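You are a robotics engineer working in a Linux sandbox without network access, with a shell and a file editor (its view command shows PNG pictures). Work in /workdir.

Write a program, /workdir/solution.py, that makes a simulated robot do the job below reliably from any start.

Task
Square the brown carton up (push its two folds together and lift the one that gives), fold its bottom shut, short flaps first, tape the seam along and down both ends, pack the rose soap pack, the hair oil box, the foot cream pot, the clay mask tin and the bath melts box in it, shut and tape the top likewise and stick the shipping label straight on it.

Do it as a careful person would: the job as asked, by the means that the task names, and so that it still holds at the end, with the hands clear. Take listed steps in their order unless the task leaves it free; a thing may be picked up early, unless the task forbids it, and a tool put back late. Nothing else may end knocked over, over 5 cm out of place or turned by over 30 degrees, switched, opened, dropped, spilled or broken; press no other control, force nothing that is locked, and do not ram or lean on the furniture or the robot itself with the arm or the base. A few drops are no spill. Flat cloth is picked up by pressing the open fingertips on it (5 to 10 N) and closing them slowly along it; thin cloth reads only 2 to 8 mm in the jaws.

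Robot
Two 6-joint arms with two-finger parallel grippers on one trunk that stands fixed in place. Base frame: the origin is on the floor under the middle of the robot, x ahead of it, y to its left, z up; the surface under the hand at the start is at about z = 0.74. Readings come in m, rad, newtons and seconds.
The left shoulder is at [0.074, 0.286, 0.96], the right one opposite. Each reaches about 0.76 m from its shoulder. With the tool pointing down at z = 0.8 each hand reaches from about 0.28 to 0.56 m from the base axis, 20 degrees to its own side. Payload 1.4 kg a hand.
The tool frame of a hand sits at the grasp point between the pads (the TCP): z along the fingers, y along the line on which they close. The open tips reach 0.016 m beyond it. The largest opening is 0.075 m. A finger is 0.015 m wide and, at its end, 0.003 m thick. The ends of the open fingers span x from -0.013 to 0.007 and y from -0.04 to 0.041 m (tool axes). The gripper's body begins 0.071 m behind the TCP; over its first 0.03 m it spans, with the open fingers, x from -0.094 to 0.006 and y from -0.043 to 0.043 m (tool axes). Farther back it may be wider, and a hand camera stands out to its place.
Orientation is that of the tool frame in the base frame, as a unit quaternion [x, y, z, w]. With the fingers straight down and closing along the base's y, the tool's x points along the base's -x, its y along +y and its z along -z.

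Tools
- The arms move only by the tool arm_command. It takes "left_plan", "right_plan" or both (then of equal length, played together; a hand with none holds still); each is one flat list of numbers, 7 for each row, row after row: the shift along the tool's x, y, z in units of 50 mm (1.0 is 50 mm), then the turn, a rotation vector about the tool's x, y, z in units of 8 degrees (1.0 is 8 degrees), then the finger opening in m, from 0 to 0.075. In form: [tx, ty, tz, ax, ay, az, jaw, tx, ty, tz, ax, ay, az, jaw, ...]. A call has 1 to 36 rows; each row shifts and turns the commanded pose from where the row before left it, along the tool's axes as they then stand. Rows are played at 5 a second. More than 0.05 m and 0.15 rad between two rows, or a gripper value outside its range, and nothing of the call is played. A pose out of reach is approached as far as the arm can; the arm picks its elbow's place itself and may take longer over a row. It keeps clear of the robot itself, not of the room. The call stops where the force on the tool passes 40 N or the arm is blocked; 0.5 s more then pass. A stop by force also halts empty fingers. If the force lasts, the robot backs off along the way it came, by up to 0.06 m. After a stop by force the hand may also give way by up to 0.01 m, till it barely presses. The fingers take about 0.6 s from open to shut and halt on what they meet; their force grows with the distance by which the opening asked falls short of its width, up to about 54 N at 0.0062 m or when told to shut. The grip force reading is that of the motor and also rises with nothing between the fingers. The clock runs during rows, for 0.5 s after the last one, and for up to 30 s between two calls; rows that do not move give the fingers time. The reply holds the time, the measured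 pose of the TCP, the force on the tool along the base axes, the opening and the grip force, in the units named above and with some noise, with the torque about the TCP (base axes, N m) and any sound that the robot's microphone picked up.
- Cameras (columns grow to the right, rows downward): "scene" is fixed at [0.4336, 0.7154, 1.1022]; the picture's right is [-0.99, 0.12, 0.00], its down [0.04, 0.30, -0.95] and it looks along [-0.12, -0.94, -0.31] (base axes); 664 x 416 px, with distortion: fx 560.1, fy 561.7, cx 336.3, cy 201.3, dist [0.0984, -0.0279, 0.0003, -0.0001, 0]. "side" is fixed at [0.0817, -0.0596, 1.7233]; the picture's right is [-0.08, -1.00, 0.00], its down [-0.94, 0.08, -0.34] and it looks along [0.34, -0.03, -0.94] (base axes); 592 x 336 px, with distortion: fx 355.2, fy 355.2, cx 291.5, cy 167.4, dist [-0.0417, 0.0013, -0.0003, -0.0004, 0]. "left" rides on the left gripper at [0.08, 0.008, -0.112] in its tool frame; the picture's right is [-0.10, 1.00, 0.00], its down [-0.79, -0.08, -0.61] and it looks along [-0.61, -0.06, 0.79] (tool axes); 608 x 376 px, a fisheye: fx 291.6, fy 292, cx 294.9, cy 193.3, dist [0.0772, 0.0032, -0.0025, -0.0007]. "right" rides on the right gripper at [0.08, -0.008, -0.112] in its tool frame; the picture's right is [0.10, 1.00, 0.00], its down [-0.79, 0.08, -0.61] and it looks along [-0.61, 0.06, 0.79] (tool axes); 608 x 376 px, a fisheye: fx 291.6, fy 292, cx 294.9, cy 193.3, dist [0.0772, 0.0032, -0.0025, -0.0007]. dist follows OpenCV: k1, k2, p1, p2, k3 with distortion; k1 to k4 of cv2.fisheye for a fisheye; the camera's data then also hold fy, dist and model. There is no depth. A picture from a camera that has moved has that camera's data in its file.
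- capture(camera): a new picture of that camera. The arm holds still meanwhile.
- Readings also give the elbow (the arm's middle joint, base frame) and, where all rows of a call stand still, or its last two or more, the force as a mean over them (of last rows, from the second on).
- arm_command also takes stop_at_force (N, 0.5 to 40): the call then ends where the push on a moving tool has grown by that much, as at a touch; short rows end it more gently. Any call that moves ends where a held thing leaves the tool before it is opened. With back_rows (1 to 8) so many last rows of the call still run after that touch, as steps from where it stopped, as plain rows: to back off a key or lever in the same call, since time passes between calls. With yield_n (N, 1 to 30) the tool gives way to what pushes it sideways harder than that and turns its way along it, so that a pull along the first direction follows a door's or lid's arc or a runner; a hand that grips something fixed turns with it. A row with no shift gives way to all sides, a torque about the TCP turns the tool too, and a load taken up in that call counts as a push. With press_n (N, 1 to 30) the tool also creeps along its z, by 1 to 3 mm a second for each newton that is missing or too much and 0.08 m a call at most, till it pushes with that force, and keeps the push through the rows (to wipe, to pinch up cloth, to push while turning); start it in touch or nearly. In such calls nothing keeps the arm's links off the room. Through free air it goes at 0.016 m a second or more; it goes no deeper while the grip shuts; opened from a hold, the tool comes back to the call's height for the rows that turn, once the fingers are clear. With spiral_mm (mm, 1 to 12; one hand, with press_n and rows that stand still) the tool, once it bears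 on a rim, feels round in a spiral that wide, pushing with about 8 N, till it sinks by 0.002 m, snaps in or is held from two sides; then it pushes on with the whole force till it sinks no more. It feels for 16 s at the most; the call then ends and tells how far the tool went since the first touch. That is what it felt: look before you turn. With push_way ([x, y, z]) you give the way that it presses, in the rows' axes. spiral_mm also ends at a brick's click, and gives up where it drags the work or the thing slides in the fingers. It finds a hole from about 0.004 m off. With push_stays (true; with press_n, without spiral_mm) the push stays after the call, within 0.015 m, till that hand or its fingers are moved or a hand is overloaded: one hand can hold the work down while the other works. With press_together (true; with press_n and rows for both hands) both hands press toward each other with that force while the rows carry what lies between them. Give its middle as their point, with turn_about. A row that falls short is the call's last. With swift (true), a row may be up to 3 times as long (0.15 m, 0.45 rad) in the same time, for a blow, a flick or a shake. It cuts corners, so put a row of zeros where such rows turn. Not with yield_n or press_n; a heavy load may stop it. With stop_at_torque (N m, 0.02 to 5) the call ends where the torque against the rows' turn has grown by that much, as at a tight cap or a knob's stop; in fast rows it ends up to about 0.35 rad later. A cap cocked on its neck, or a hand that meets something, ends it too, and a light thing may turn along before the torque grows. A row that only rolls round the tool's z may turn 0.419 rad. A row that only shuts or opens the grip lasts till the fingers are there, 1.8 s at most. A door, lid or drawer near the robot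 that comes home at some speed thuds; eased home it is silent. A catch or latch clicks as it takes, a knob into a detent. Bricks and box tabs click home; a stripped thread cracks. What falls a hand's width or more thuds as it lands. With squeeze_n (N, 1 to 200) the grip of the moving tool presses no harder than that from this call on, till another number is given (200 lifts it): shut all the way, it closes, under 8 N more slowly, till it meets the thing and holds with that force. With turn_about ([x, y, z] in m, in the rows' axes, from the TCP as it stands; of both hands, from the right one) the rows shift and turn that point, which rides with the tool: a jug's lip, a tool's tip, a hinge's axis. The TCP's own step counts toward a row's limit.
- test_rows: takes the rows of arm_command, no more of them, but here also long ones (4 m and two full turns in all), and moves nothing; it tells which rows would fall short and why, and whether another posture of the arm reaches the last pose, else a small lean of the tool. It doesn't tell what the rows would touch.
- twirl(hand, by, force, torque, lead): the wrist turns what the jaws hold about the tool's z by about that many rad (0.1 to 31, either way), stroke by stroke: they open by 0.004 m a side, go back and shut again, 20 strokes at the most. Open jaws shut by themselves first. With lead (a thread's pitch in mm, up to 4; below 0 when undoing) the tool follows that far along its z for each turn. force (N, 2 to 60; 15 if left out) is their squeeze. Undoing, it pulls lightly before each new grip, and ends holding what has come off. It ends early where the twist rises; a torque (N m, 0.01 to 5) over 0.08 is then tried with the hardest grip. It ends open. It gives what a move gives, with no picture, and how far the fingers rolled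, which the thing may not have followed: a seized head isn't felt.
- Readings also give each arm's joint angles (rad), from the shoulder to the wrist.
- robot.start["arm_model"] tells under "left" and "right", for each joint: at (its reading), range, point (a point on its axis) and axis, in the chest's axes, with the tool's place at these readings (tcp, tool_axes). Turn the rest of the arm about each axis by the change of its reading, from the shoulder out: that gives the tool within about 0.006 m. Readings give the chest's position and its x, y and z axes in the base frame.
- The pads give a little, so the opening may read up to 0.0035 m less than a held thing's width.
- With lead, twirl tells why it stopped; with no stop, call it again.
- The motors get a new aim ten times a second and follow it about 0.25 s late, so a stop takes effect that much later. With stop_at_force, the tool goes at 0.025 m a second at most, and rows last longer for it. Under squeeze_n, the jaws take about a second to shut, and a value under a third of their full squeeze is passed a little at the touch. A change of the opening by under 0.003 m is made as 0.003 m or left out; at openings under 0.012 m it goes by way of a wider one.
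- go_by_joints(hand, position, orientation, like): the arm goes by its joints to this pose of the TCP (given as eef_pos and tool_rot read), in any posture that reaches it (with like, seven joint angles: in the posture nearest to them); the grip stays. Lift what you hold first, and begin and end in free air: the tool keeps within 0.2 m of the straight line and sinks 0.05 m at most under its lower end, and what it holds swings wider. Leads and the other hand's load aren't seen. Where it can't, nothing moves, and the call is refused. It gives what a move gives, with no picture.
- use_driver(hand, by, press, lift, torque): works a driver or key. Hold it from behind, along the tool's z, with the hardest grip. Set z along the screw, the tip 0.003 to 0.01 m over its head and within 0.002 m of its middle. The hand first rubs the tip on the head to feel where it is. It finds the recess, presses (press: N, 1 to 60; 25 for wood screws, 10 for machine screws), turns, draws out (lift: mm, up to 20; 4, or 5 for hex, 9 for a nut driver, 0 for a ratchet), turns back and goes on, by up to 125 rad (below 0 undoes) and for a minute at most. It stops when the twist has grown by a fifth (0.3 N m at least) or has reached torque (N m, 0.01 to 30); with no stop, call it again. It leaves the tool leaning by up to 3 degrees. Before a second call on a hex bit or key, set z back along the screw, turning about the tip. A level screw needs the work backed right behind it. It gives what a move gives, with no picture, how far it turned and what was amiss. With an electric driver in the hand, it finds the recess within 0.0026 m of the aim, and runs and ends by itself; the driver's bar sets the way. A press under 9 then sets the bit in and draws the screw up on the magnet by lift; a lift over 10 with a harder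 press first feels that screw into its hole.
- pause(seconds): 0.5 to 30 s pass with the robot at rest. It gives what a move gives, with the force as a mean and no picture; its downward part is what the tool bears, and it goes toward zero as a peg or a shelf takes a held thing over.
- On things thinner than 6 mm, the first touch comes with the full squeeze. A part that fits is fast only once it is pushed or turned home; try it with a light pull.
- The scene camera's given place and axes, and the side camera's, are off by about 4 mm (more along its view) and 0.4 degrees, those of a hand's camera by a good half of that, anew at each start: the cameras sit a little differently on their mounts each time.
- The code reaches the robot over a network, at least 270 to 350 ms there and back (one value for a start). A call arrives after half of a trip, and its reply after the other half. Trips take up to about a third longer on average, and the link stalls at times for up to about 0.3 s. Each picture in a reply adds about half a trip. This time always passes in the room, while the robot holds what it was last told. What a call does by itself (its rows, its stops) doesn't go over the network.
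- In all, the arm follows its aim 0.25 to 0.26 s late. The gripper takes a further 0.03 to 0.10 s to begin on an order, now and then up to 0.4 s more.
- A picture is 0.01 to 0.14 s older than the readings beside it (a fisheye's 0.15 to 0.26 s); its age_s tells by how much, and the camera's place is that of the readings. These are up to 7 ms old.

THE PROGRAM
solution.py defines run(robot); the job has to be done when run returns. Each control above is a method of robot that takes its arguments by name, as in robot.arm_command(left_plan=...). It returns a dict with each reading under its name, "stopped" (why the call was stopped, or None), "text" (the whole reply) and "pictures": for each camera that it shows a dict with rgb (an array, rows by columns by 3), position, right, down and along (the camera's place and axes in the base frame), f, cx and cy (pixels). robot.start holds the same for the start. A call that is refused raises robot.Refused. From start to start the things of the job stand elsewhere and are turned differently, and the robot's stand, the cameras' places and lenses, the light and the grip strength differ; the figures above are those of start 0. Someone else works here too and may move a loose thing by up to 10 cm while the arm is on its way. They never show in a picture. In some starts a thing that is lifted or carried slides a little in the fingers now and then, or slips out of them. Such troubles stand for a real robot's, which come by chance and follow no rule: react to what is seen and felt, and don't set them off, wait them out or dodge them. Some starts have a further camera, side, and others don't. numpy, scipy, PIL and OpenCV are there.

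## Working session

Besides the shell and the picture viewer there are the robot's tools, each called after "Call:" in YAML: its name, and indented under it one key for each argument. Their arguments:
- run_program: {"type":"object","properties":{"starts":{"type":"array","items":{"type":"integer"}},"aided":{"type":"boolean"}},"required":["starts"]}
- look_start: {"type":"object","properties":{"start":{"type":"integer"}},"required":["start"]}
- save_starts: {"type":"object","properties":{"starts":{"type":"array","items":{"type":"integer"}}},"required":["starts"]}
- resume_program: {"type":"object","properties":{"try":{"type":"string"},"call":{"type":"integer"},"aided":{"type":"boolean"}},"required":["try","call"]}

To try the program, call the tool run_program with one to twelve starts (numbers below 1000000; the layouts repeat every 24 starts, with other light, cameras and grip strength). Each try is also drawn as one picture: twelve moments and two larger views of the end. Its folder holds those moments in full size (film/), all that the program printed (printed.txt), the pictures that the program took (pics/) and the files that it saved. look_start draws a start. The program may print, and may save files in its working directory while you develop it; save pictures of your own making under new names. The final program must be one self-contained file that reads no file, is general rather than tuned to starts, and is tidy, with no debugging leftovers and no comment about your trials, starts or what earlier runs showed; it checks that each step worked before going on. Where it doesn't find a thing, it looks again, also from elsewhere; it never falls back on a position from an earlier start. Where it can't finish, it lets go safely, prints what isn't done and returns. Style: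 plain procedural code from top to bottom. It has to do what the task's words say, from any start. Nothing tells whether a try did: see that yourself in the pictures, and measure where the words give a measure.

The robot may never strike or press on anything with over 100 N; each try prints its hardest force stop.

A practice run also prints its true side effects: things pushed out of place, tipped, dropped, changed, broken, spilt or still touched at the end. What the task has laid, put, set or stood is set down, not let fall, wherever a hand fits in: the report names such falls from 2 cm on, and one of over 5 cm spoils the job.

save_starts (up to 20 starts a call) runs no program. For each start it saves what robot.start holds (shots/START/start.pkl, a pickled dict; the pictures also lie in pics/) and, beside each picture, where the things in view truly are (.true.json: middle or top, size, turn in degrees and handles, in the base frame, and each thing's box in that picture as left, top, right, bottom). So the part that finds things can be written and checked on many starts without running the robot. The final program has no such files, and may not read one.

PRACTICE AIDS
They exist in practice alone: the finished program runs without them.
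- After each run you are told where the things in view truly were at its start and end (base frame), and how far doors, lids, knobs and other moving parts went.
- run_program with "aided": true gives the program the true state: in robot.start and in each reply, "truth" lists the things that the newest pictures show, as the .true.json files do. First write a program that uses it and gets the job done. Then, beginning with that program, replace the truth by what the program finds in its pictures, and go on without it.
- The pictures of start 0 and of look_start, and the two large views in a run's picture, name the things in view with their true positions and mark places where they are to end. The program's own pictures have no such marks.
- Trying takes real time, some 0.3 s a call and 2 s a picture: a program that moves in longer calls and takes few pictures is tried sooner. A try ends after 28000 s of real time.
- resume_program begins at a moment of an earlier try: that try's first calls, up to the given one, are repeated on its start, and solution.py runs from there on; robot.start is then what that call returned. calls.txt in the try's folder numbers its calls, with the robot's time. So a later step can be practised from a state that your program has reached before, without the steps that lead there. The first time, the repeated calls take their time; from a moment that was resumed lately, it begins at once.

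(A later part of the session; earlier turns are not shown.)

Call:
run_program:
  starts: [25,26,28,29,35,37,41,23]
  aided: true

```text
start 25: the program ran to its end; ended at 1580 s after 896 calls; force stops 0; side effects: none; picture: runs/109_start25/film.png
truly, at the start (base frame, m): brown carton middle [0.475, -0.184, 0.742], turned -90.0 degrees; rose soap pack middle [0.413, 0.121, 0.754], turned -18.0 degrees; brown carton inside top [0.433, -0.184, 0.818], turned -90.0 degrees; hair oil box middle [0.563, 0.181, 0.757], turned -88.0 degrees; foot cream pot middle [0.393, 0.012, 0.759], turned 24.0 degrees; clay mask tin middle [0.549, 0.028, 0.754], turned 32.0 degrees; bath melts box middle [0.726, -0.135, 0.758], turned -122.0 degrees; shipping label middle [0.662, 0.093, 0.815], turned -101.0 degrees; brown carton left bottom flap middle [0.392, -0.154, 0.748], turned to 0.0 degrees (shut 90.0, open 0.0); brown carton front bottom flap middle [0.389, -0.184, 0.742], turned to 0.0 degrees (shut 90.0, open 0.0); purple face cloth middle [0.452, 0.384, 0.768], its own corners [[0.475, 0.497, 0.743], [0.511, 0.38, 0.745], [0.418, 0.27, 0.743], [0.516, 0.402, 0.786]], 21% lying open; brown carton left wall middle [0.475, -0.154, 0.748], turned to 2.0 degrees (shut 90.0, open 0.0); brown carton back bottom flap middle [0.388, -0.334, 0.751], turned to 0.0 degrees (shut 90.0, open 0.0); brown carton right bottom flap middle [0.392, -0.364, 0.744], turned to -0.0 degrees (shut 90.0, open 0.0); brown carton back wall middle [0.475, -0.334, 0.751], turned to 178.0 degrees (shut 90.0, open 0.0); brown carton left top flap middle [0.557, -0.154, 0.748], turned to 0.0 degrees (shut 90.0, open 0.0)
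truly, at the end (base frame, m): brown carton middle [0.521, -0.177, 0.79], turned -61.0 degrees; shipping label middle [0.662, 0.093, 0.815], turned -101.0 degrees; brown carton back top flap middle [0.423, -0.237, 0.838], turned to 90.1 degrees (shut 90.0, open 0.0); brown carton back wall middle [0.389, -0.256, 0.79], turned to 91.6 degrees (shut 90.0, open 0.0); purple face cloth middle [0.452, 0.384, 0.768], its own corners [[0.475, 0.497, 0.743], [0.511, 0.38, 0.745], [0.418, 0.27, 0.743], [0.516, 0.402, 0.786]], 21% lying open; brown carton right top flap middle [0.488, -0.276, 0.834], turned to 90.0 degrees (shut 90.0, open 0.0); brown carton left top flap middle [0.422, -0.156, 0.834], turned to 90.0 degrees (shut 90.0, open 0.0); brown carton right wall middle [0.508, -0.309, 0.79], turned to 88.4 degrees (shut 90.0, open 0.0); brown carton front top flap middle [0.488, -0.196, 0.838], turned to 90.3 degrees (shut 90.0, open 0.0); brown carton back bottom flap middle [0.423, -0.237, 0.742], turned to 90.0 degrees (shut 90.0, open 0.0); teal tape gun middle [0.54, -0.469, 0.769], turned 39.0 degrees; brown carton left wall middle [0.402, -0.123, 0.79], turned to 88.4 degrees (shut 90.0, open 0.0); soap dish middle [0.1, -0.8, 0.852], turned 180.0 degrees
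truly, parts that move: brown carton left bottom flap turns from 90 (shut) to 0 (open) degrees: 0 at the start, -0.7 to 125.6 on the way, 89.7 at the end; brown carton front bottom flap turns from 90 (shut) to 0 (open) degrees: 0 at the start, -1.5 to 90.3 on the way, 90 at the end; brown carton left wall turns from 90 (shut) to 0 (open) degrees: 2 at the start, 2 to 104.7 on the way, 88.4 at the end; brown carton back bottom flap turns from 90 (shut) to 0 (open) degrees: 0 at the start, -16.7 to 90.3 on the way, 90 at the end; brown carton right bottom flap turns from 90 (shut) to 0 (open) degrees: -0 at the start, -0 to 128.6 on the way, 89.7 at the end; brown carton back wall turns from 90 (shut) to 0 (open) degrees: 178 at the start, 46.9 to 178 on the way, 91.6 at the end; brown carton left top flap turns from 90 (shut) to 0 (open) degrees: 0 at the start, -69.9 to 129 on the way, 90 at the end; brown carton right wall turns from 90 (shut) to 0 (open) degrees: 2 at the start, 2 to 133.1 on the way, 88.4 at the end
Trouble: a place is out of reach of the left arm.
Trouble: a place is out of reach of the left arm.
Trouble: a place is out of reach of the left arm.
Not done: stick the label on, put the tape gun back, draw the hands back.

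start 26: the program ran to its end; ended at 1699 s after 980 calls; force stops 0; side effects: none; picture: runs/109_start26/film.png
truly, at the start (base frame, m): brown carton middle [0.42, -0.214, 0.742], turned -89.0 degrees; rose soap pack middle [0.378, 0.086, 0.754], turned -70.0 degrees; brown carton inside top [0.378, -0.215, 0.818], turned -89.0 degrees; hair oil box middle [0.388, -0.032, 0.757], turned 103.0 degrees; foot cream pot middle [0.461, -0.047, 0.759], turned -75.0 degrees; clay mask tin middle [0.577, -0.049, 0.754], turned -87.0 degrees; bath melts box middle [0.66, -0.171, 0.758], turned -95.0 degrees; shipping label middle [0.489, 0.104, 0.815], turned -61.0 degrees; purple face cloth middle [0.402, 0.334, 0.768], its own corners [[0.425, 0.447, 0.743], [0.461, 0.33, 0.745], [0.368, 0.22, 0.743], [0.466, 0.352, 0.786]], 21% lying open; brown carton left bottom flap middle [0.338, -0.185, 0.748], turned to 0.0 degrees (shut 90.0, open 0.0); brown carton front bottom flap middle [0.334, -0.215, 0.742], turned to 0.0 degrees (shut 90.0, open 0.0); brown carton left wall middle [0.42, -0.184, 0.748], turned to 2.0 degrees (shut 90.0, open 0.0); brown carton back bottom flap middle [0.336, -0.365, 0.751], turned to 0.0 degrees (shut 90.0, open 0.0); brown carton back wall middle [0.422, -0.364, 0.751], turned to 178.0 degrees (shut 90.0, open 0.0); brown carton right bottom flap middle [0.34, -0.395, 0.744], turned to -0.0 degrees (shut 90.0, open 0.0); brown carton left top flap middle [0.503, -0.183, 0.748], turned to 0.0 degrees (shut 90.0, open 0.0)
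truly, at the end (base frame, m): brown carton middle [0.511, -0.221, 0.79], turned -61.0 degrees; shipping label middle [0.415, -0.28, 0.84], turned -152.0 degrees; brown carton back top flap middle [0.411, -0.28, 0.838], turned to 90.3 degrees (shut 90.0, open 0.0); brown carton back wall middle [0.378, -0.299, 0.79], turned to 91.6 degrees (shut 90.0, open 0.0); brown carton right top flap middle [0.476, -0.321, 0.834], turned to 90.0 degrees (shut 90.0, open 0.0); purple face cloth middle [0.402, 0.334, 0.768], its own corners [[0.425, 0.447, 0.743], [0.461, 0.33, 0.745], [0.368, 0.22, 0.743], [0.466, 0.352, 0.786]], 21% lying open; brown carton left top flap middle [0.412, -0.199, 0.834], turned to 90.0 degrees (shut 90.0, open 0.0); brown carton front top flap middle [0.477, -0.24, 0.838], turned to 90.3 degrees (shut 90.0, open 0.0); brown carton right wall middle [0.496, -0.354, 0.79], turned to 88.4 degrees (shut 90.0, open 0.0); brown carton back bottom flap middle [0.411, -0.28, 0.742], turned to 90.0 degrees (shut 90.0, open 0.0); brown carton left wall middle [0.393, -0.166, 0.79], turned to 88.4 degrees (shut 90.0, open 0.0); brown carton left bottom flap middle [0.412, -0.199, 0.745], turned to 89.7 degrees (shut 90.0, open 0.0); teal tape gun middle [0.537, -0.555, 0.769], turned 22.0 degrees
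truly, parts that move: brown carton left bottom flap turns from 90 (shut) to 0 (open) degrees: 0 at the start, -0.5 to 126.3 on the way, 89.7 at the end; brown carton front bottom flap turns from 90 (shut) to 0 (open) degrees: 0 at the start, -2.4 to 90.3 on the way, 90 at the end; brown carton left wall turns from 90 (shut) to 0 (open) degrees: 2 at the start, 2 to 104.1 on the way, 88.4 at the end; brown carton back bottom flap turns from 90 (shut) to 0 (open) degrees: 0 at the start, -14.5 to 90.3 on the way, 90 at the end; brown carton back wall turns from 90 (shut) to 0 (open) degrees: 178 at the start, 47.3 to 178 on the way, 91.6 at the end; brown carton right bottom flap turns from 90 (shut) to 0 (open) degrees: -0 at the start, -0 to 110.1 on the way, 89.7 at the end; brown carton left top flap turns from 90 (shut) to 0 (open) degrees: 0 at the start, -69.1 to 122.1 on the way, 90 at the end; brown carton front top flap turns from 90 (shut) to 0 (open) degrees: 0 at the start, -38 to 90.3 on the way, 90.3 at the end
The carton is packed, sealed and labelled.

start 28: the program ran to its end; ended at 1312 s after 683 calls; force stops 1, the hardest at 40 N; side effects: none; picture: runs/109_start28/film.png
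truly, at the start (base frame, m): brown carton middle [0.425, -0.255, 0.742], turned -90.0 degrees; rose soap pack middle [0.322, 0.071, 0.754], turned 162.0 degrees; brown carton inside top [0.383, -0.255, 0.818], turned -90.0 degrees; hair oil box middle [0.45, 0.06, 0.757], turned 96.0 degrees; foot cream pot middle [0.307, -0.035, 0.759], turned 71.0 degrees; clay mask tin middle [0.439, -0.099, 0.754], turned 64.0 degrees; bath melts box middle [0.675, -0.049, 0.758], turned -158.0 degrees; shipping label middle [0.54, 0.015, 0.815], turned -90.0 degrees; purple face cloth middle [0.352, 0.284, 0.768], its own corners [[0.375, 0.397, 0.743], [0.411, 0.28, 0.745], [0.318, 0.17, 0.743], [0.416, 0.302, 0.786]], 21% lying open; brown carton left bottom flap middle [0.343, -0.225, 0.748], turned to 0.0 degrees (shut 90.0, open 0.0); brown carton front bottom flap middle [0.339, -0.255, 0.742], turned to 0.0 degrees (shut 90.0, open 0.0); brown carton left wall middle [0.425, -0.225, 0.748], turned to 2.0 degrees (shut 90.0, open 0.0); brown carton back bottom flap middle [0.339, -0.405, 0.751], turned to 0.0 degrees (shut 90.0, open 0.0); brown carton left top flap middle [0.507, -0.225, 0.748], turned to 0.0 degrees (shut 90.0, open 0.0); brown carton back wall middle [0.425, -0.405, 0.751], turned to 178.0 degrees (shut 90.0, open 0.0); brown carton front top flap middle [0.511, -0.255, 0.742], turned to 0.0 degrees (shut 90.0, open 0.0)
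truly, at the end (base frame, m): brown carton middle [0.453, -0.207, 0.79], turned -56.0 degrees; rose soap pack middle [0.445, -0.279, 0.761], turned -57.0 degrees; brown carton inside top [0.389, -0.25, 0.748], turned -56.0 degrees; hair oil box middle [0.393, -0.191, 0.764], turned -53.0 degrees; foot cream pot middle [0.337, -0.211, 0.766], turned -116.0 degrees; clay mask tin middle [0.369, -0.26, 0.758], turned 174.0 degrees; bath melts box middle [0.706, 0.003, 0.758], turned -171.0 degrees; shipping label middle [0.543, 0.019, 0.815], turned -85.0 degrees; brown carton back top flap middle [0.324, -0.294, 0.876], turned to -3.4 degrees (shut 90.0, open 0.0); brown carton right top flap middle [0.462, -0.357, 0.865], turned to -36.2 degrees (shut 90.0, open 0.0); brown carton back wall middle [0.325, -0.293, 0.79], turned to 90.3 degrees (shut 90.0, open 0.0); purple face cloth middle [0.352, 0.284, 0.768], its own corners [[0.375, 0.397, 0.743], [0.411, 0.28, 0.745], [0.318, 0.17, 0.743], [0.416, 0.302, 0.786]], 21% lying open; brown carton right wall middle [0.449, -0.339, 0.79], turned to 89.7 degrees (shut 90.0, open 0.0); brown carton left top flap middle [0.316, -0.142, 0.864], turned to -38.6 degrees (shut 90.0, open 0.0); brown carton back bottom flap middle [0.357, -0.272, 0.742], turned to 90.0 degrees (shut 90.0, open 0.0); brown carton front top flap middle [0.463, -0.2, 0.874], turned to -19.6 degrees (shut 90.0, open 0.0)
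truly, parts that move: brown carton left bottom flap turns from 90 (shut) to 0 (open) degrees: 0 at the start, -0.3 to 129.9 on the way, 89.7 at the end; brown carton front bottom flap turns from 90 (shut) to 0 (open) degrees: 0 at the start, -1.5 to 90.3 on the way, 90 at the end; brown carton left wall turns from 90 (shut) to 0 (open) degrees: 2 at the start, 2 to 106.9 on the way, 89.7 at the end; brown carton back bottom flap turns from 90 (shut) to 0 (open) degrees: 0 at the start, -13.9 to 90.3 on the way, 90 at the end; brown carton left top flap turns from 90 (shut) to 0 (open) degrees: 0 at the start, -68.6 to 0 on the way, -38.6 at the end; brown carton back wall turns from 90 (shut) to 0 (open) degrees: 178 at the start, 45.8 to 178 on the way, 90.3 at the end; brown carton front top flap turns from 90 (shut) to 0 (open) degrees: 0 at the start, -37.9 to 1.8 on the way, -19.6 at the end; brown carton right bottom flap turns from 90 (shut) to 0 (open) degrees: -0 at the start, -0.6 to 114.5 on the way, 89.7 at the end
Trouble: the bath melts box is out of reach.
Trouble: the bath melts box is out of reach.
Trouble: the bath melts box is out of reach.
Not done: pack the bath melts box, fold the short top flaps, fold the long top flaps, tape the top, stick the label on, put the tape gun back, draw the hands back.

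start 29: the program ran to its end; ended at 1742 s after 961 calls; force stops 3, the hardest at 40 N; side effects: none; picture: runs/109_start29/film.png
truly, at the start (base frame, m): brown carton middle [0.475, -0.205, 0.742], turned -90.0 degrees; rose soap pack middle [0.355, 0.127, 0.754], turned 13.0 degrees; brown carton inside top [0.433, -0.205, 0.818], turned -90.0 degrees; hair oil box middle [0.491, 0.075, 0.757], turned 145.0 degrees; foot cream pot middle [0.343, 0.033, 0.759], turned 177.0 degrees; clay mask tin middle [0.429, -0.024, 0.754], turned -161.0 degrees; bath melts box middle [0.535, -0.059, 0.758], turned -39.0 degrees; shipping label middle [0.59, 0.065, 0.815], turned -90.0 degrees; brown carton left bottom flap middle [0.393, -0.175, 0.748], turned to 0.0 degrees (shut 90.0, open 0.0); brown carton front bottom flap middle [0.389, -0.205, 0.742], turned to 0.0 degrees (shut 90.0, open 0.0); purple face cloth middle [0.402, 0.334, 0.768], its own corners [[0.425, 0.447, 0.743], [0.461, 0.33, 0.745], [0.368, 0.22, 0.743], [0.466, 0.352, 0.786]], 21% lying open; brown carton back bottom flap middle [0.389, -0.355, 0.751], turned to 0.0 degrees (shut 90.0, open 0.0); brown carton left wall middle [0.475, -0.175, 0.748], turned to 2.0 degrees (shut 90.0, open 0.0); brown carton right bottom flap middle [0.393, -0.385, 0.744], turned to -0.0 degrees (shut 90.0, open 0.0); label feeder middle [0.616, 0.065, 0.777], turned -90.0 degrees; brown carton back wall middle [0.475, -0.355, 0.751], turned to 178.0 degrees (shut 90.0, open 0.0)
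truly, at the end (base frame, m): brown carton middle [0.513, -0.232, 0.79], turned -64.0 degrees; shipping label middle [0.411, -0.282, 0.84], turned -154.0 degrees; brown carton back top flap middle [0.41, -0.284, 0.838], turned to 90.0 degrees (shut 90.0, open 0.0); brown carton back wall middle [0.376, -0.301, 0.79], turned to 90.7 degrees (shut 90.0, open 0.0); brown carton right top flap middle [0.474, -0.328, 0.834], turned to 89.8 degrees (shut 90.0, open 0.0); purple face cloth middle [0.402, 0.334, 0.768], its own corners [[0.425, 0.447, 0.743], [0.461, 0.33, 0.745], [0.368, 0.22, 0.743], [0.466, 0.352, 0.786]], 21% lying open; brown carton left top flap middle [0.415, -0.204, 0.834], turned to 89.8 degrees (shut 90.0, open 0.0); brown carton right wall middle [0.491, -0.362, 0.79], turned to 89.3 degrees (shut 90.0, open 0.0); brown carton front top flap middle [0.479, -0.249, 0.838], turned to 90.1 degrees (shut 90.0, open 0.0); brown carton back bottom flap middle [0.41, -0.284, 0.742], turned to 90.1 degrees (shut 90.0, open 0.0); brown carton left wall middle [0.397, -0.17, 0.79], turned to 89.3 degrees (shut 90.0, open 0.0); brown carton left bottom flap middle [0.415, -0.204, 0.745], turned to 89.7 degrees (shut 90.0, open 0.0); teal tape gun middle [0.51, -0.575, 0.769], turned 11.0 degrees
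truly, parts that move: brown carton left bottom flap turns from 90 (shut) to 0 (open) degrees: 0 at the start, -0.6 to 133.7 on the way, 89.7 at the end; brown carton front bottom flap turns from 90 (shut) to 0 (open) degrees: 0 at the start, -3.3 to 90.3 on the way, 90 at the end; brown carton back bottom flap turns from 90 (shut) to 0 (open) degrees: 0 at the start, -14.7 to 90.3 on the way, 90.1 at the end; brown carton left wall turns from 90 (shut) to 0 (open) degrees: 2 at the start, 2 to 108.5 on the way, 89.3 at the end; brown carton right bottom flap turns from 90 (shut) to 0 (open) degrees: -0 at the start, -0 to 129.6 on the way, 89.7 at the end; brown carton back wall turns from 90 (shut) to 0 (open) degrees: 178 at the start, 45.7 to 178 on the way, 90.7 at the end; brown carton left top flap turns from 90 (shut) to 0 (open) degrees: 0 at the start, -69.9 to 122.1 on the way, 89.8 at the end; brown carton right wall turns from 90 (shut) to 0 (open) degrees: 2 at the start, 2 to 134.3 on the way, 89.3 at the end
Trouble: an arm is held up.
The carton is packed, sealed and labelled.

start 35: the program ran to its end; ended at 1753 s after 986 calls; force stops 0; side effects: none; picture: runs/109_start35/film.png
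truly, at the start (base frame, m): brown carton middle [0.441, -0.168, 0.742], turned -72.0 degrees; rose soap pack middle [0.296, 0.183, 0.754], turned -88.0 degrees; brown carton inside top [0.401, -0.181, 0.818], turned -72.0 degrees; hair oil box middle [0.325, 0.09, 0.757], turned 12.0 degrees; foot cream pot middle [0.348, 0.009, 0.759], turned 67.0 degrees; clay mask tin middle [0.436, 0.115, 0.754], turned 138.0 degrees; bath melts box middle [0.578, -0.04, 0.758], turned -62.0 degrees; shipping label middle [0.579, 0.138, 0.815], turned -76.0 degrees; brown carton left bottom flap middle [0.353, -0.165, 0.748], turned to 0.0 degrees (shut 90.0, open 0.0); purple face cloth middle [0.352, 0.384, 0.768], its own corners [[0.375, 0.497, 0.743], [0.411, 0.38, 0.745], [0.318, 0.27, 0.743], [0.416, 0.402, 0.786]], 21% lying open; brown carton front bottom flap middle [0.359, -0.195, 0.742], turned to 0.0 degrees (shut 90.0, open 0.0); brown carton left wall middle [0.432, -0.14, 0.748], turned to 2.0 degrees (shut 90.0, open 0.0); brown carton back bottom flap middle [0.406, -0.337, 0.751], turned to 0.0 degrees (shut 90.0, open 0.0); brown carton back wall middle [0.488, -0.311, 0.751], turned to 178.0 degrees (shut 90.0, open 0.0); brown carton left top flap middle [0.51, -0.114, 0.748], turned to 0.0 degrees (shut 90.0, open 0.0); brown carton front top flap middle [0.523, -0.141, 0.742], turned to 0.0 degrees (shut 90.0, open 0.0)
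truly, at the end (base frame, m): brown carton middle [0.484, -0.178, 0.79], turned -60.0 degrees; shipping label middle [0.389, -0.236, 0.84], turned -150.0 degrees; purple face cloth middle [0.352, 0.384, 0.768], its own corners [[0.375, 0.497, 0.743], [0.411, 0.38, 0.745], [0.318, 0.27, 0.743], [0.416, 0.402, 0.786]], 21% lying open; brown carton back top flap middle [0.384, -0.237, 0.838], turned to 90.3 degrees (shut 90.0, open 0.0); brown carton back wall middle [0.351, -0.256, 0.79], turned to 90.6 degrees (shut 90.0, open 0.0); brown carton right top flap middle [0.451, -0.277, 0.834], turned to 90.0 degrees (shut 90.0, open 0.0); brown carton left top flap middle [0.384, -0.157, 0.834], turned to 90.0 degrees (shut 90.0, open 0.0); brown carton front top flap middle [0.451, -0.197, 0.838], turned to 90.3 degrees (shut 90.0, open 0.0); brown carton back bottom flap middle [0.384, -0.237, 0.742], turned to 90.0 degrees (shut 90.0, open 0.0); brown carton left wall middle [0.364, -0.124, 0.79], turned to 89.4 degrees (shut 90.0, open 0.0); brown carton left bottom flap middle [0.384, -0.157, 0.745], turned to 89.7 degrees (shut 90.0, open 0.0); teal tape gun middle [0.517, -0.571, 0.769], turned 8.0 degrees; brown carton front bottom flap middle [0.451, -0.197, 0.742], turned to 90.0 degrees (shut 90.0, open 0.0); sponge middle [0.33, -0.8, 0.856]
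truly, parts that move: brown carton left bottom flap turns from 90 (shut) to 0 (open) degrees: 0 at the start, -0.7 to 127.8 on the way, 89.7 at the end; brown carton front bottom flap turns from 90 (shut) to 0 (open) degrees: 0 at the start, -1.7 to 90.3 on the way, 90 at the end; brown carton left wall turns from 90 (shut) to 0 (open) degrees: 2 at the start, 2 to 133.1 on the way, 89.4 at the end; brown carton back bottom flap turns from 90 (shut) to 0 (open) degrees: 0 at the start, -14.8 to 90.3 on the way, 90 at the end; brown carton back wall turns from 90 (shut) to 0 (open) degrees: 178 at the start, 46.9 to 178 on the way, 90.6 at the end; brown carton left top flap turns from 90 (shut) to 0 (open) degrees: 0 at the start, -63.2 to 127.3 on the way, 90 at the end; brown carton front top flap turns from 90 (shut) to 0 (open) degrees: 0 at the start, -36.4 to 90.3 on the way, 90.3 at the end; brown carton back top flap turns from 90 (shut) to 0 (open) degrees: 0 at the start, -14.9 to 90.3 on the way, 90.3 at the end
Trouble: a thing has slipped from the fingers.
Trouble: a thing has slipped from the fingers.
The carton is packed, sealed and labelled.

start 37: the program ran to its end; ended at 1344 s after 701 calls; force stops 0; side effects: none; picture: runs/109_start37/film.png
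truly, at the start (base frame, m): brown carton middle [0.325, -0.255, 0.742], turned -90.0 degrees; rose soap pack middle [0.238, 0.093, 0.754], turned -129.0 degrees; brown carton inside top [0.283, -0.255, 0.818], turned -90.0 degrees; hair oil box middle [0.363, 0.101, 0.757], turned -93.0 degrees; foot cream pot middle [0.404, -0.108, 0.759], turned 154.0 degrees; clay mask tin middle [0.241, -0.004, 0.754], turned 39.0 degrees; bath melts box middle [0.582, -0.062, 0.758], turned -176.0 degrees; shipping label middle [0.44, 0.015, 0.815], turned -90.0 degrees; purple face cloth middle [0.252, 0.284, 0.768], its own corners [[0.275, 0.397, 0.743], [0.311, 0.28, 0.745], [0.218, 0.17, 0.743], [0.316, 0.302, 0.786]], 21% lying open; brown carton left wall middle [0.325, -0.225, 0.748], turned to 2.0 degrees (shut 90.0, open 0.0); brown carton left bottom flap middle [0.243, -0.225, 0.748], turned to 0.0 degrees (shut 90.0, open 0.0); brown carton front bottom flap middle [0.239, -0.255, 0.742], turned to 0.0 degrees (shut 90.0, open 0.0); brown carton left top flap middle [0.407, -0.225, 0.748], turned to 0.0 degrees (shut 90.0, open 0.0); brown carton front top flap middle [0.411, -0.255, 0.742], turned to 0.0 degrees (shut 90.0, open 0.0); blue sleep shorts middle [0.507, 0.256, 0.772], its own corners (two of the hem, then the upper outer ends) [[0.555, 0.216, 0.741], [0.535, 0.326, 0.741], [0.558, 0.343, 0.766], [0.598, 0.213, 0.745]], the middle of its top edge [0.515, 0.341, 0.785], 19% lying open; brown carton back wall middle [0.325, -0.405, 0.751], turned to 178.0 degrees (shut 90.0, open 0.0)
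truly, at the end (base frame, m): brown carton middle [0.431, -0.15, 0.79], turned -60.0 degrees; rose soap pack middle [0.418, -0.225, 0.761], turned 121.0 degrees; brown carton inside top [0.364, -0.189, 0.748], turned -60.0 degrees; hair oil box middle [0.376, -0.136, 0.764], turned -59.0 degrees; foot cream pot middle [0.532, -0.292, 0.759], turned 168.0 degrees; clay mask tin middle [0.241, -0.004, 0.754], turned 39.0 degrees; bath melts box middle [0.51, -0.094, 0.758], turned -90.0 degrees; shipping label middle [0.44, 0.015, 0.815], turned -90.0 degrees; brown carton back top flap middle [0.297, -0.231, 0.876], turned to -4.2 degrees (shut 90.0, open 0.0); brown carton right top flap middle [0.431, -0.301, 0.865], turned to -35.7 degrees (shut 90.0, open 0.0); purple face cloth middle [0.252, 0.284, 0.768], its own corners [[0.275, 0.397, 0.743], [0.311, 0.28, 0.745], [0.218, 0.17, 0.743], [0.316, 0.302, 0.786]], 21% lying open; brown carton back wall middle [0.299, -0.23, 0.79], turned to 91.1 degrees (shut 90.0, open 0.0); brown carton right wall middle [0.419, -0.282, 0.79], turned to 88.9 degrees (shut 90.0, open 0.0); teal tape gun middle [0.361, -0.628, 0.769], turned 9.0 degrees; brown carton right bottom flap middle [0.399, -0.249, 0.745], turned to 89.7 degrees (shut 90.0, open 0.0); brown carton back bottom flap middle [0.332, -0.21, 0.742], turned to 90.0 degrees (shut 90.0, open 0.0)
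truly, parts that move: brown carton left wall turns from 90 (shut) to 0 (open) degrees: 2 at the start, 2 to 105 on the way, 88.9 at the end; brown carton left bottom flap turns from 90 (shut) to 0 (open) degrees: 0 at the start, -1.4 to 122.7 on the way, 89.7 at the end; brown carton front bottom flap turns from 90 (shut) to 0 (open) degrees: 0 at the start, -3 to 90.3 on the way, 90 at the end; brown carton left top flap turns from 90 (shut) to 0 (open) degrees: 0 at the start, -63 to 6.2 on the way, -35 at the end; brown carton front top flap turns from 90 (shut) to 0 (open) degrees: 0 at the start, -35.1 to 1.9 on the way, -17.8 at the end; brown carton back wall turns from 90 (shut) to 0 (open) degrees: 178 at the start, 45 to 178 on the way, 91.1 at the end; brown carton back bottom flap turns from 90 (shut) to 0 (open) degrees: 0 at the start, -31 to 90.3 on the way, 90 at the end; brown carton right bottom flap turns from 90 (shut) to 0 (open) degrees: -0 at the start, -0.3 to 127.5 on the way, 89.7 at the end
Trouble: the foot cream pot is not seen.
Trouble: the foot cream pot is not seen.
Trouble: the foot cream pot is not seen.
Not done: pack the foot cream pot, pack the clay mask tin, pack the bath melts box, fold the short top flaps, fold the long top flaps, tape the top, stick the label on, put the tape gun back, draw the hands back.

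start 41: the program ran to its end; ended at 1164 s after 594 calls; force stops 0; side effects: none; picture: runs/109_start41/film.png
truly, at the start (base frame, m): brown carton middle [0.311, -0.263, 0.742], turned -98.0 degrees; rose soap pack middle [0.304, -0.029, 0.754], turned -73.0 degrees; brown carton inside top [0.27, -0.257, 0.818], turned -98.0 degrees; hair oil box middle [0.368, 0.089, 0.757], turned -26.0 degrees; foot cream pot middle [0.221, 0.026, 0.759], turned 176.0 degrees; clay mask tin middle [0.366, -0.117, 0.754], turned -179.0 degrees; bath melts box middle [0.497, -0.186, 0.758], turned -1.0 degrees; shipping label middle [0.459, -0.049, 0.815], turned -106.0 degrees; purple face cloth middle [0.252, 0.284, 0.768], its own corners [[0.275, 0.397, 0.743], [0.311, 0.28, 0.745], [0.218, 0.17, 0.743], [0.316, 0.302, 0.786]], 21% lying open; blue sleep shorts middle [0.507, 0.256, 0.772], its own corners (two of the hem, then the upper outer ends) [[0.555, 0.216, 0.741], [0.535, 0.326, 0.741], [0.558, 0.343, 0.766], [0.598, 0.213, 0.745]], the middle of its top edge [0.515, 0.341, 0.785], 19% lying open; brown carton left wall middle [0.316, -0.234, 0.748], turned to 2.0 degrees (shut 90.0, open 0.0); brown carton back wall middle [0.289, -0.412, 0.751], turned to 178.0 degrees (shut 90.0, open 0.0); brown carton left bottom flap middle [0.234, -0.222, 0.748], turned to 0.0 degrees (shut 90.0, open 0.0); brown carton front bottom flap middle [0.226, -0.251, 0.742], turned to 0.0 degrees (shut 90.0, open 0.0); brown carton left top flap middle [0.397, -0.246, 0.748], turned to 0.0 degrees (shut 90.0, open 0.0); brown carton front top flap middle [0.397, -0.276, 0.742], turned to 0.0 degrees (shut 90.0, open 0.0)
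truly, at the end (base frame, m): brown carton middle [0.436, -0.213, 0.79], turned -60.0 degrees; rose soap pack middle [0.421, -0.281, 0.761], turned -59.0 degrees; brown carton inside top [0.369, -0.252, 0.748], turned -60.0 degrees; hair oil box middle [0.368, 0.089, 0.757], turned -26.0 degrees; foot cream pot middle [0.221, 0.026, 0.759], turned 176.0 degrees; clay mask tin middle [0.539, -0.193, 0.754], turned 150.0 degrees; bath melts box middle [0.539, 0.082, 0.758], turned -88.0 degrees; shipping label middle [0.459, -0.049, 0.815], turned -106.0 degrees; brown carton back top flap middle [0.303, -0.292, 0.876], turned to -1.1 degrees (shut 90.0, open 0.0); brown carton right top flap middle [0.436, -0.364, 0.865], turned to -37.1 degrees (shut 90.0, open 0.0); brown carton back wall middle [0.303, -0.291, 0.79], turned to 90.4 degrees (shut 90.0, open 0.0); purple face cloth middle [0.252, 0.284, 0.768], its own corners [[0.275, 0.397, 0.743], [0.311, 0.28, 0.745], [0.218, 0.17, 0.743], [0.316, 0.302, 0.786]], 21% lying open; brown carton right wall middle [0.424, -0.344, 0.79], turned to 89.6 degrees (shut 90.0, open 0.0); brown carton left top flap middle [0.303, -0.14, 0.864], turned to -37.7 degrees (shut 90.0, open 0.0); brown carton front top flap middle [0.446, -0.207, 0.874], turned to -18.6 degrees (shut 90.0, open 0.0); brown carton back bottom flap middle [0.336, -0.272, 0.742], turned to 90.0 degrees (shut 90.0, open 0.0)
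truly, parts that move: brown carton left wall turns from 90 (shut) to 0 (open) degrees: 2 at the start, 2 to 135 on the way, 89.6 at the end; brown carton back wall turns from 90 (shut) to 0 (open) degrees: 178 at the start, 45 to 178 on the way, 90.4 at the end; brown carton left bottom flap turns from 90 (shut) to 0 (open) degrees: 0 at the start, -1.4 to 130.9 on the way, 89.7 at the end; brown carton front bottom flap turns from 90 (shut) to 0 (open) degrees: 0 at the start, -1.7 to 90.3 on the way, 90 at the end; brown carton left top flap turns from 90 (shut) to 0 (open) degrees: 0 at the start, -67 to 1.3 on the way, -37.7 at the end; brown carton front top flap turns from 90 (shut) to 0 (open) degrees: 0 at the start, -36.5 to 2.9 on the way, -18.6 at the end; brown carton back bottom flap turns from 90 (shut) to 0 (open) degrees: 0 at the start, -26.2 to 90.3 on the way, 90 at the end; brown carton right bottom flap turns from 90 (shut) to 0 (open) degrees: -0 at the start, -1.4 to 127.8 on the way, 89.7 at the end
Trouble: a thing has slipped from the fingers.
Trouble: a place is out of reach of the right arm.
Trouble: a place is out of reach of the right arm.
Trouble: a place is out of reach of the right arm.
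Not done: pack the hair oil box, pack the foot cream pot, pack the clay mask tin, pack the bath melts box, fold the short top flaps, fold the long top flaps, tape the top, stick the label on, put the tape gun back, draw the hands back.

start 23: the program ran to its end; ended at 1757 s after 1002 calls; force stops 0; side effects: none; picture: runs/109_start23/film.png
truly, at the start (base frame, m): brown carton middle [0.521, -0.244, 0.742], turned -106.0 degrees; rose soap pack middle [0.392, 0.014, 0.754], turned 162.0 degrees; brown carton inside top [0.48, -0.232, 0.818], turned -106.0 degrees; hair oil box middle [0.516, 0.074, 0.757], turned -126.0 degrees; foot cream pot middle [0.369, -0.108, 0.759], turned -56.0 degrees; clay mask tin middle [0.513, -0.049, 0.754], turned 157.0 degrees; bath melts box middle [0.65, -0.112, 0.758], turned -78.0 degrees; shipping label middle [0.621, 0.032, 0.815], turned -81.0 degrees; purple face cloth middle [0.402, 0.284, 0.768], its own corners [[0.425, 0.397, 0.743], [0.461, 0.28, 0.745], [0.368, 0.17, 0.743], [0.466, 0.302, 0.786]], 21% lying open; brown carton back bottom flap middle [0.396, -0.364, 0.751], turned to 0.0 degrees (shut 90.0, open 0.0); brown carton right bottom flap middle [0.391, -0.394, 0.744], turned to -0.0 degrees (shut 90.0, open 0.0); brown carton front bottom flap middle [0.438, -0.22, 0.742], turned to 0.0 degrees (shut 90.0, open 0.0); brown carton left bottom flap middle [0.45, -0.192, 0.748], turned to 0.0 degrees (shut 90.0, open 0.0); brown carton back wall middle [0.479, -0.388, 0.751], turned to 178.0 degrees (shut 90.0, open 0.0); brown carton right wall middle [0.471, -0.417, 0.744], turned to 2.0 degrees (shut 90.0, open 0.0); brown carton left wall middle [0.529, -0.215, 0.748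], turned to 2.0 degrees (shut 90.0, open 0.0)
truly, at the end (base frame, m): brown carton middle [0.552, -0.195, 0.79], turned -59.0 degrees; shipping label middle [0.451, -0.253, 0.84], turned -150.0 degrees; brown carton back top flap middle [0.453, -0.254, 0.838], turned to 90.3 degrees (shut 90.0, open 0.0); brown carton back wall middle [0.42, -0.274, 0.79], turned to 90.3 degrees (shut 90.0, open 0.0); purple face cloth middle [0.402, 0.284, 0.768], its own corners [[0.425, 0.397, 0.743], [0.461, 0.28, 0.745], [0.368, 0.17, 0.743], [0.466, 0.302, 0.786]], 21% lying open; brown carton right top flap middle [0.521, -0.293, 0.834], turned to 90.0 degrees (shut 90.0, open 0.0); brown carton left top flap middle [0.451, -0.175, 0.834], turned to 90.0 degrees (shut 90.0, open 0.0); brown carton back bottom flap middle [0.453, -0.254, 0.742], turned to 90.0 degrees (shut 90.0, open 0.0); brown carton right wall middle [0.54, -0.326, 0.79], turned to 89.7 degrees (shut 90.0, open 0.0); brown carton front top flap middle [0.519, -0.214, 0.838], turned to 90.3 degrees (shut 90.0, open 0.0); brown carton left wall middle [0.431, -0.143, 0.79], turned to 89.7 degrees (shut 90.0, open 0.0); brown carton left bottom flap middle [0.451, -0.175, 0.745], turned to 89.7 degrees (shut 90.0, open 0.0); teal tape gun middle [0.543, -0.6, 0.769], turned 15.0 degrees
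truly, parts that move: brown carton back bottom flap turns from 90 (shut) to 0 (open) degrees: 0 at the start, -14.5 to 90.3 on the way, 90 at the end; brown carton right bottom flap turns from 90 (shut) to 0 (open) degrees: -0 at the start, -1 to 111.9 on the way, 89.7 at the end; brown carton front bottom flap turns from 90 (shut) to 0 (open) degrees: 0 at the start, -1.5 to 90.3 on the way, 90 at the end; brown carton left bottom flap turns from 90 (shut) to 0 (open) degrees: 0 at the start, 0 to 124.6 on the way, 89.7 at the end; brown carton back wall turns from 90 (shut) to 0 (open) degrees: 178 at the start, 45.5 to 178 on the way, 90.3 at the end; brown carton right wall turns from 90 (shut) to 0 (open) degrees: 2 at the start, 2 to 134.5 on the way, 89.7 at the end; brown carton left wall turns from 90 (shut) to 0 (open) degrees: 2 at the start, 2 to 98.9 on the way, 89.7 at the end; brown carton right top flap turns from 90 (shut) to 0 (open) degrees: -0 at the start, -64.9 to 124 on the way, 90 at the end
The carton is packed, sealed and labelled.
```

```bash
cd /workdir; cat ov.sh; ./ov.sh 109
```

```text
#!/bin/bash
# ov.sh NNN: overview of a run
cd /workdir; for d in $(ls -dv runs/$1*); do echo "${d#runs/}: $(grep '^==' $d/log.txt | grep -v ready | awk '{printf "%s@%s ", $2, $5}' | awk '{print $(NF-1), $NF}') stops $(grep -c 'STOPPED stop' $d/log.txt) reach $(grep -c 'out of reach' $d/log.txt)"; grep "TROUBLE\|^==" $d/log.txt | awk '/^==/{k=$2;next}{print "    after " k ": " $0}' | cut -c1-120; grep -A30 Traceback $d/printed.txt | tail -4; done
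109_start23: 17@1000 18@1002 stops 1 reach 0
109_start25: end15@827 15@884 stops 2 reach 3
    after 15: TROUBLE [888] a place is out of reach of the left arm
    after 15: TROUBLE [892] a place is out of reach of the left arm
    after 15: TROUBLE [895] a place is out of reach of the left arm
109_start26: 17@978 18@980 stops 0 reach 0
109_start28: 10@647 11@674 stops 1 reach 4
    after 11: TROUBLE [674] the bath melts box is out of reach
    after 11: TROUBLE [678] the bath melts box is out of reach
    after 11: TROUBLE [681] the bath melts box is out of reach
109_start29: 17@959 18@961 stops 4 reach 0
    after 11: TROUBLE [632] an arm is held up
109_start35: 17@984 18@986 stops 2 reach 0
    after ready5: TROUBLE [279] a thing has slipped from the fingers
    after ready15: TROUBLE [779] a thing has slipped from the fingers
109_start37: 8@578 9@628 stops 2 reach 5
    after 9: TROUBLE [650] the foot cream pot is not seen
    after 9: TROUBLE [667] the foot cream pot is not seen
    after 9: TROUBLE [695] the foot cream pot is not seen
109_start41: 7@512 8@571 stops 1 reach 11
    after 7: TROUBLE [527] a thing has slipped from the fingers
    after 8: TROUBLE [575] a place is out of reach of the right arm
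    after 8: TROUBLE [583] a place is out of reach of the right arm
    after 8: TROUBLE [591] a place is out of reach of the right arm
```

```bash
cd /workdir; cat lg.sh; f(){ echo "#### $1"; grep -v "^travel\|roll \|calibrate\|true \|held\|choose" runs/$1/log.txt | awk "/^== $2 /{p=1} /^== $3 /{p=0} p" | cut -c1-${W:-170} | head -${N:-60}; }; f 109_start28 0 1; f 109_start28 11 12 | head -12; f 109_start37 0 1;  N=50 f 109_start37 9 10
```

```text
#!/bin/bash
# lg.sh NNN [grep -v pattern]
cd /workdir; for d in $(ls -d runs/$1*); do echo "## $d"; grep -v "] hardest press\|calibrate\|^found\|^travel\|STOPPED touch${2:+\|$2}" $d/log.txt | awk '/^     true/{sub(/^ +true/," T"); printf "%s",$0;next}{printf "\n%s",$0}' | tr -s ' ' | cut -c1-${W:-190} | tail -${N:-200}; echo; grep -A22 Traceback $d/printed.txt | tail -6; done
#### 109_start28
== 0 at call 57 t=178 find the things
gather bath melts box -0.003 drag_good ('right', array([  0.71 ,  -0.049, 201.72 ]))
   seen bath melts box [ 0.675 -0.047 23.509] 0.74 err 0 2 yaw 1.5
[65] dragged t=216 | l 241 422 1028 F 0 0 0 w75.1 | r 677 -48 786 F -7 -1 2 w0.0
   seen bath melts box [  0.718  -0.039 187.307] 0.80 err 3 0 yaw 0.3
gather bath melts box -0.007 drag_good ('right', array([  0.705,  -0.006, 187.307]))
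   seen bath melts box [ 0.712 -0.04  15.925] 0.68 err -3 -1 yaw 8.9
[75] dragged t=231 | l 241 422 1029 F 1 0 0 w75.1 | r 718 -28 772 F -6 -2 1 w0.0
   seen bath melts box [ 0.709 -0.001 11.142] 0.69 err 2 2 yaw 4.1
gather bath melts box -0.012 drag_good ('right', array([  0.709,   0.089, 191.142]))
   seen bath melts box [ 0.708 -0.002  7.75 ] 0.78 err 1 1 yaw 0.8
   UNREACHABLE right [ 28.  88.  27.   6.  72. -69.] -0.02
   [87] STOPPED stopped in row 8 (right hand): the force on the tool passed its limit at 40 N (the readings are from
[90] dragged t=254 | l 241 422 1029 F 0 0 0 w75.1 | r 717 47 793 F -2 -6 6 w0.0
   seen bath melts box [0.73  0.04  7.988] 0.26 err 24 37 yaw -1.0
   seen bath melts box [0.707 0.004 8.696] 0.81 err 1 1 yaw -0.3
gather clay mask tin 0.018 drag_good ('left', array([ 0.474, -0.099,  0.   ]))
   seen clay mask tin [ 0.441 -0.099 -0.   ] 0.68 err 2 0 yaw 26.0
[103] dragged t=284 | l 443 -104 774 F -5 6 2 w0.0 | r 241 -422 1026 F 2 0 0 w0.0
   seen clay mask tin [ 0.482 -0.097 -0.   ] 0.72 err 1 -1 yaw 14.0
gather clay mask tin 0.018 drag_good ('right', array([ 0.457, -0.072,  0.   ]))
   seen clay mask tin [ 0.481 -0.096 -0.   ] 0.65 err 0 0 yaw 14.0
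[116] dragged t=311 | l 243 423 1030 F 1 1 0 w0.0 | r 477 -96 765 F 4 2 -2 w0.0
   seen clay mask tin [ 0.461 -0.065  0.   ] 0.59 err 1 2 yaw 23.0
gather clay mask tin 0.018 drag_good ('right', array([ 0.436, -0.04 ,  0.   ]))
   seen clay mask tin [ 0.459 -0.065  0.   ] 0.62 err -1 2 yaw 23.0
[128] dragged t=331 | l 243 423 1030 F 1 -1 -1 w0.0 | r 457 -63 765 F 4 2 -1 w0.0
   seen clay mask tin [ 0.434 -0.035  0.   ] 0.69 err 1 2 yaw 25.0
#### 109_start28
== 11 at call 674 t=1287 pack the clay mask tin
pack bath melts box [28 32] -0.010 ('shift_good', 'right', array([  0.304,   0.085, 240.   ]))
TROUBLE [674] the bath melts box is out of reach
   seen [  0.39   -0.251 -56.927  91.018  -0.964 -36.259 -16.03  -38.401] 0.80 err 1 -1 yaw -0.9 sh 89 bT=-3 fT=-19 lT=-38 rT=-36
pack bath melts box [28 32] -0.010 ('shift_good', 'right', array([  0.304,   0.085, 240.   ]))
TROUBLE [678] the bath melts box is out of reach
   seen [  0.39   -0.251 -56.902  91.008  -0.965 -36.252 -15.925 -38.404] 0.81 err 1 -1 yaw -0.9 sh 89 bT=-3 fT=-19 lT=-38 rT=-36
pack bath melts box [28 32] -0.010 ('shift_good', 'right', array([  0.304,   0.085, 240.   ]))
TROUBLE [681] the bath melts box is out of reach
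#### 109_start37
== 0 at call 64 t=181 find the things
gather bath melts box 0.000 shift_good ('right', array([ 0.508, -0.094, 90.   ]))
   seen bath melts box [ 0.58  -0.065  3.377] 0.63 err -2 -3 yaw -0.6
   [80] STOPPED touch
   off [1. 2. 1.]
gather foot cream pot 0.008 shift_good ('left', array([  0.533,  -0.194, 330.   ]))
   seen foot cream pot [ 0.403 -0.107 -0.   ] 0.56 err -1 1 yaw 26.0
   [101] STOPPED touch
   off [ 4. -6.  5.]
gather foot cream pot 0.018 drag_good ('right', array([  0.508,  -0.219, 330.   ]))
   seen foot cream pot [ 0.541 -0.204  0.   ] 0.66 err 0 -2 yaw -34.0
[115] dragged t=291 | l 239 422 1032 F 1 1 0 w69.0 | r 527 -213 774 F 4 2 -1 w0.0
   seen foot cream pot [ 0.513 -0.238 -0.   ] 0.53 err -1 0 yaw 42.0
gather foot cream pot 0.009 shift_good ('right', array([ 0.533, -0.294,  0.   ]))
   seen foot cream pot [ 0.513 -0.238  0.   ] 0.55 err -1 0 yaw 42.0
   [133] STOPPED touch
   off [0. 1. 0.]
#### 109_start37
== 9 at call 628 t=1126 pack the hair oil box
pack foot cream pot [28 40] 0.007 ('drag_good', 'right', array([ 0.52 , -0.326,  0.   ]))
   seen foot cream pot [ 0.531 -0.299  0.   ] 0.16 err -1 -7 yaw 12.0
   seen foot cream pot [ 0.584 -0.152 -0.   ] 0.14 err 52 140 yaw 12.0
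   seen foot cream pot [ 0.532 -0.297 -0.   ] 0.13 err 0 -5 yaw 12.0
   seen foot cream pot [ 0.596 -0.509 -0.   ] 0.10 err 64 -217 yaw 12.0
   seen foot cream pot [ 0.532 -0.296 -0.   ] 0.12 err 0 -4 yaw 12.0
   seen foot cream pot [ 0.591 -0.504  0.   ] 0.07 err 59 -212 yaw 12.0
   seen foot cream pot [ 0.532 -0.296 -0.   ] 0.11 err 0 -4 yaw 12.0
   seen foot cream pot [ 0.861 -0.626  0.   ] 0.25 err 329 -334 yaw 12.0
TROUBLE [650] the foot cream pot is not seen
   seen [  0.365  -0.194 -60.138  91.241  -3.773 -36.786 -20.084 -35.805] 0.81 err -1 -5 yaw -0.1 sh 88 bT=-4 rT=-35
pack foot cream pot [28 40] 0.007 ('drag_good', 'right', array([ 0.52 , -0.326,  0.   ]))
   seen foot cream pot [ 0.555 -0.29   0.   ] 0.07 err 23 2 yaw 12.0
   seen foot cream pot [ 0.583 -0.151  0.   ] 0.11 err 51 141 yaw 12.0
   seen foot cream pot [ 0.532 -0.296  0.   ] 0.14 err 0 -4 yaw 12.0
   seen foot cream pot [ 0.564 -0.443  0.   ] 0.17 err 32 -151 yaw 12.0
   seen foot cream pot [ 0.532 -0.296  0.   ] 0.16 err 0 -4 yaw 12.0
   seen foot cream pot [ 0.428 -0.014 -0.   ] 0.14 err -104 278 yaw 12.0
   seen foot cream pot [ 0.532 -0.296 -0.   ] 0.14 err 0 -4 yaw 12.0
   seen foot cream pot [ 0.86  -0.626 -0.   ] 0.23 err 328 -334 yaw 12.0
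TROUBLE [667] the foot cream pot is not seen
   UNREACHABLE right [-5. 60. 26. 90. 79. 14.] -0.03
   seen [  0.365  -0.194 -60.167  91.3    -3.555 -36.827 -19.758 -35.839] 0.81 err -1 -5 yaw -0.2 sh 88 bT=-4 rT=-35
pack foot cream pot [28 40] 0.007 ('drag_good', 'right', array([ 0.52 , -0.326,  0.   ]))
   seen foot cream pot [ 0.545 -0.292  0.   ] 0.10 err 13 0 yaw 12.0
   seen foot cream pot [ 0.578 -0.419  0.   ] 0.11 err 46 -127 yaw 12.0
   seen foot cream pot [ 0.532 -0.297  0.   ] 0.12 err 0 -5 yaw 12.0
   seen foot cream pot [ 0.596 -0.508 -0.   ] 0.10 err 64 -216 yaw 12.0
   seen foot cream pot [ 0.532 -0.296  0.   ] 0.12 err 0 -4 yaw 12.0
   seen foot cream pot [ 0.596 -0.508 -0.   ] 0.10 err 64 -216 yaw 12.0
   seen foot cream pot [ 0.532 -0.296  0.   ] 0.11 err 0 -4 yaw 12.0
   seen foot cream pot [ 0.861 -0.627  0.   ] 0.26 err 329 -335 yaw 12.0
TROUBLE [695] the foot cream pot is not seen
```

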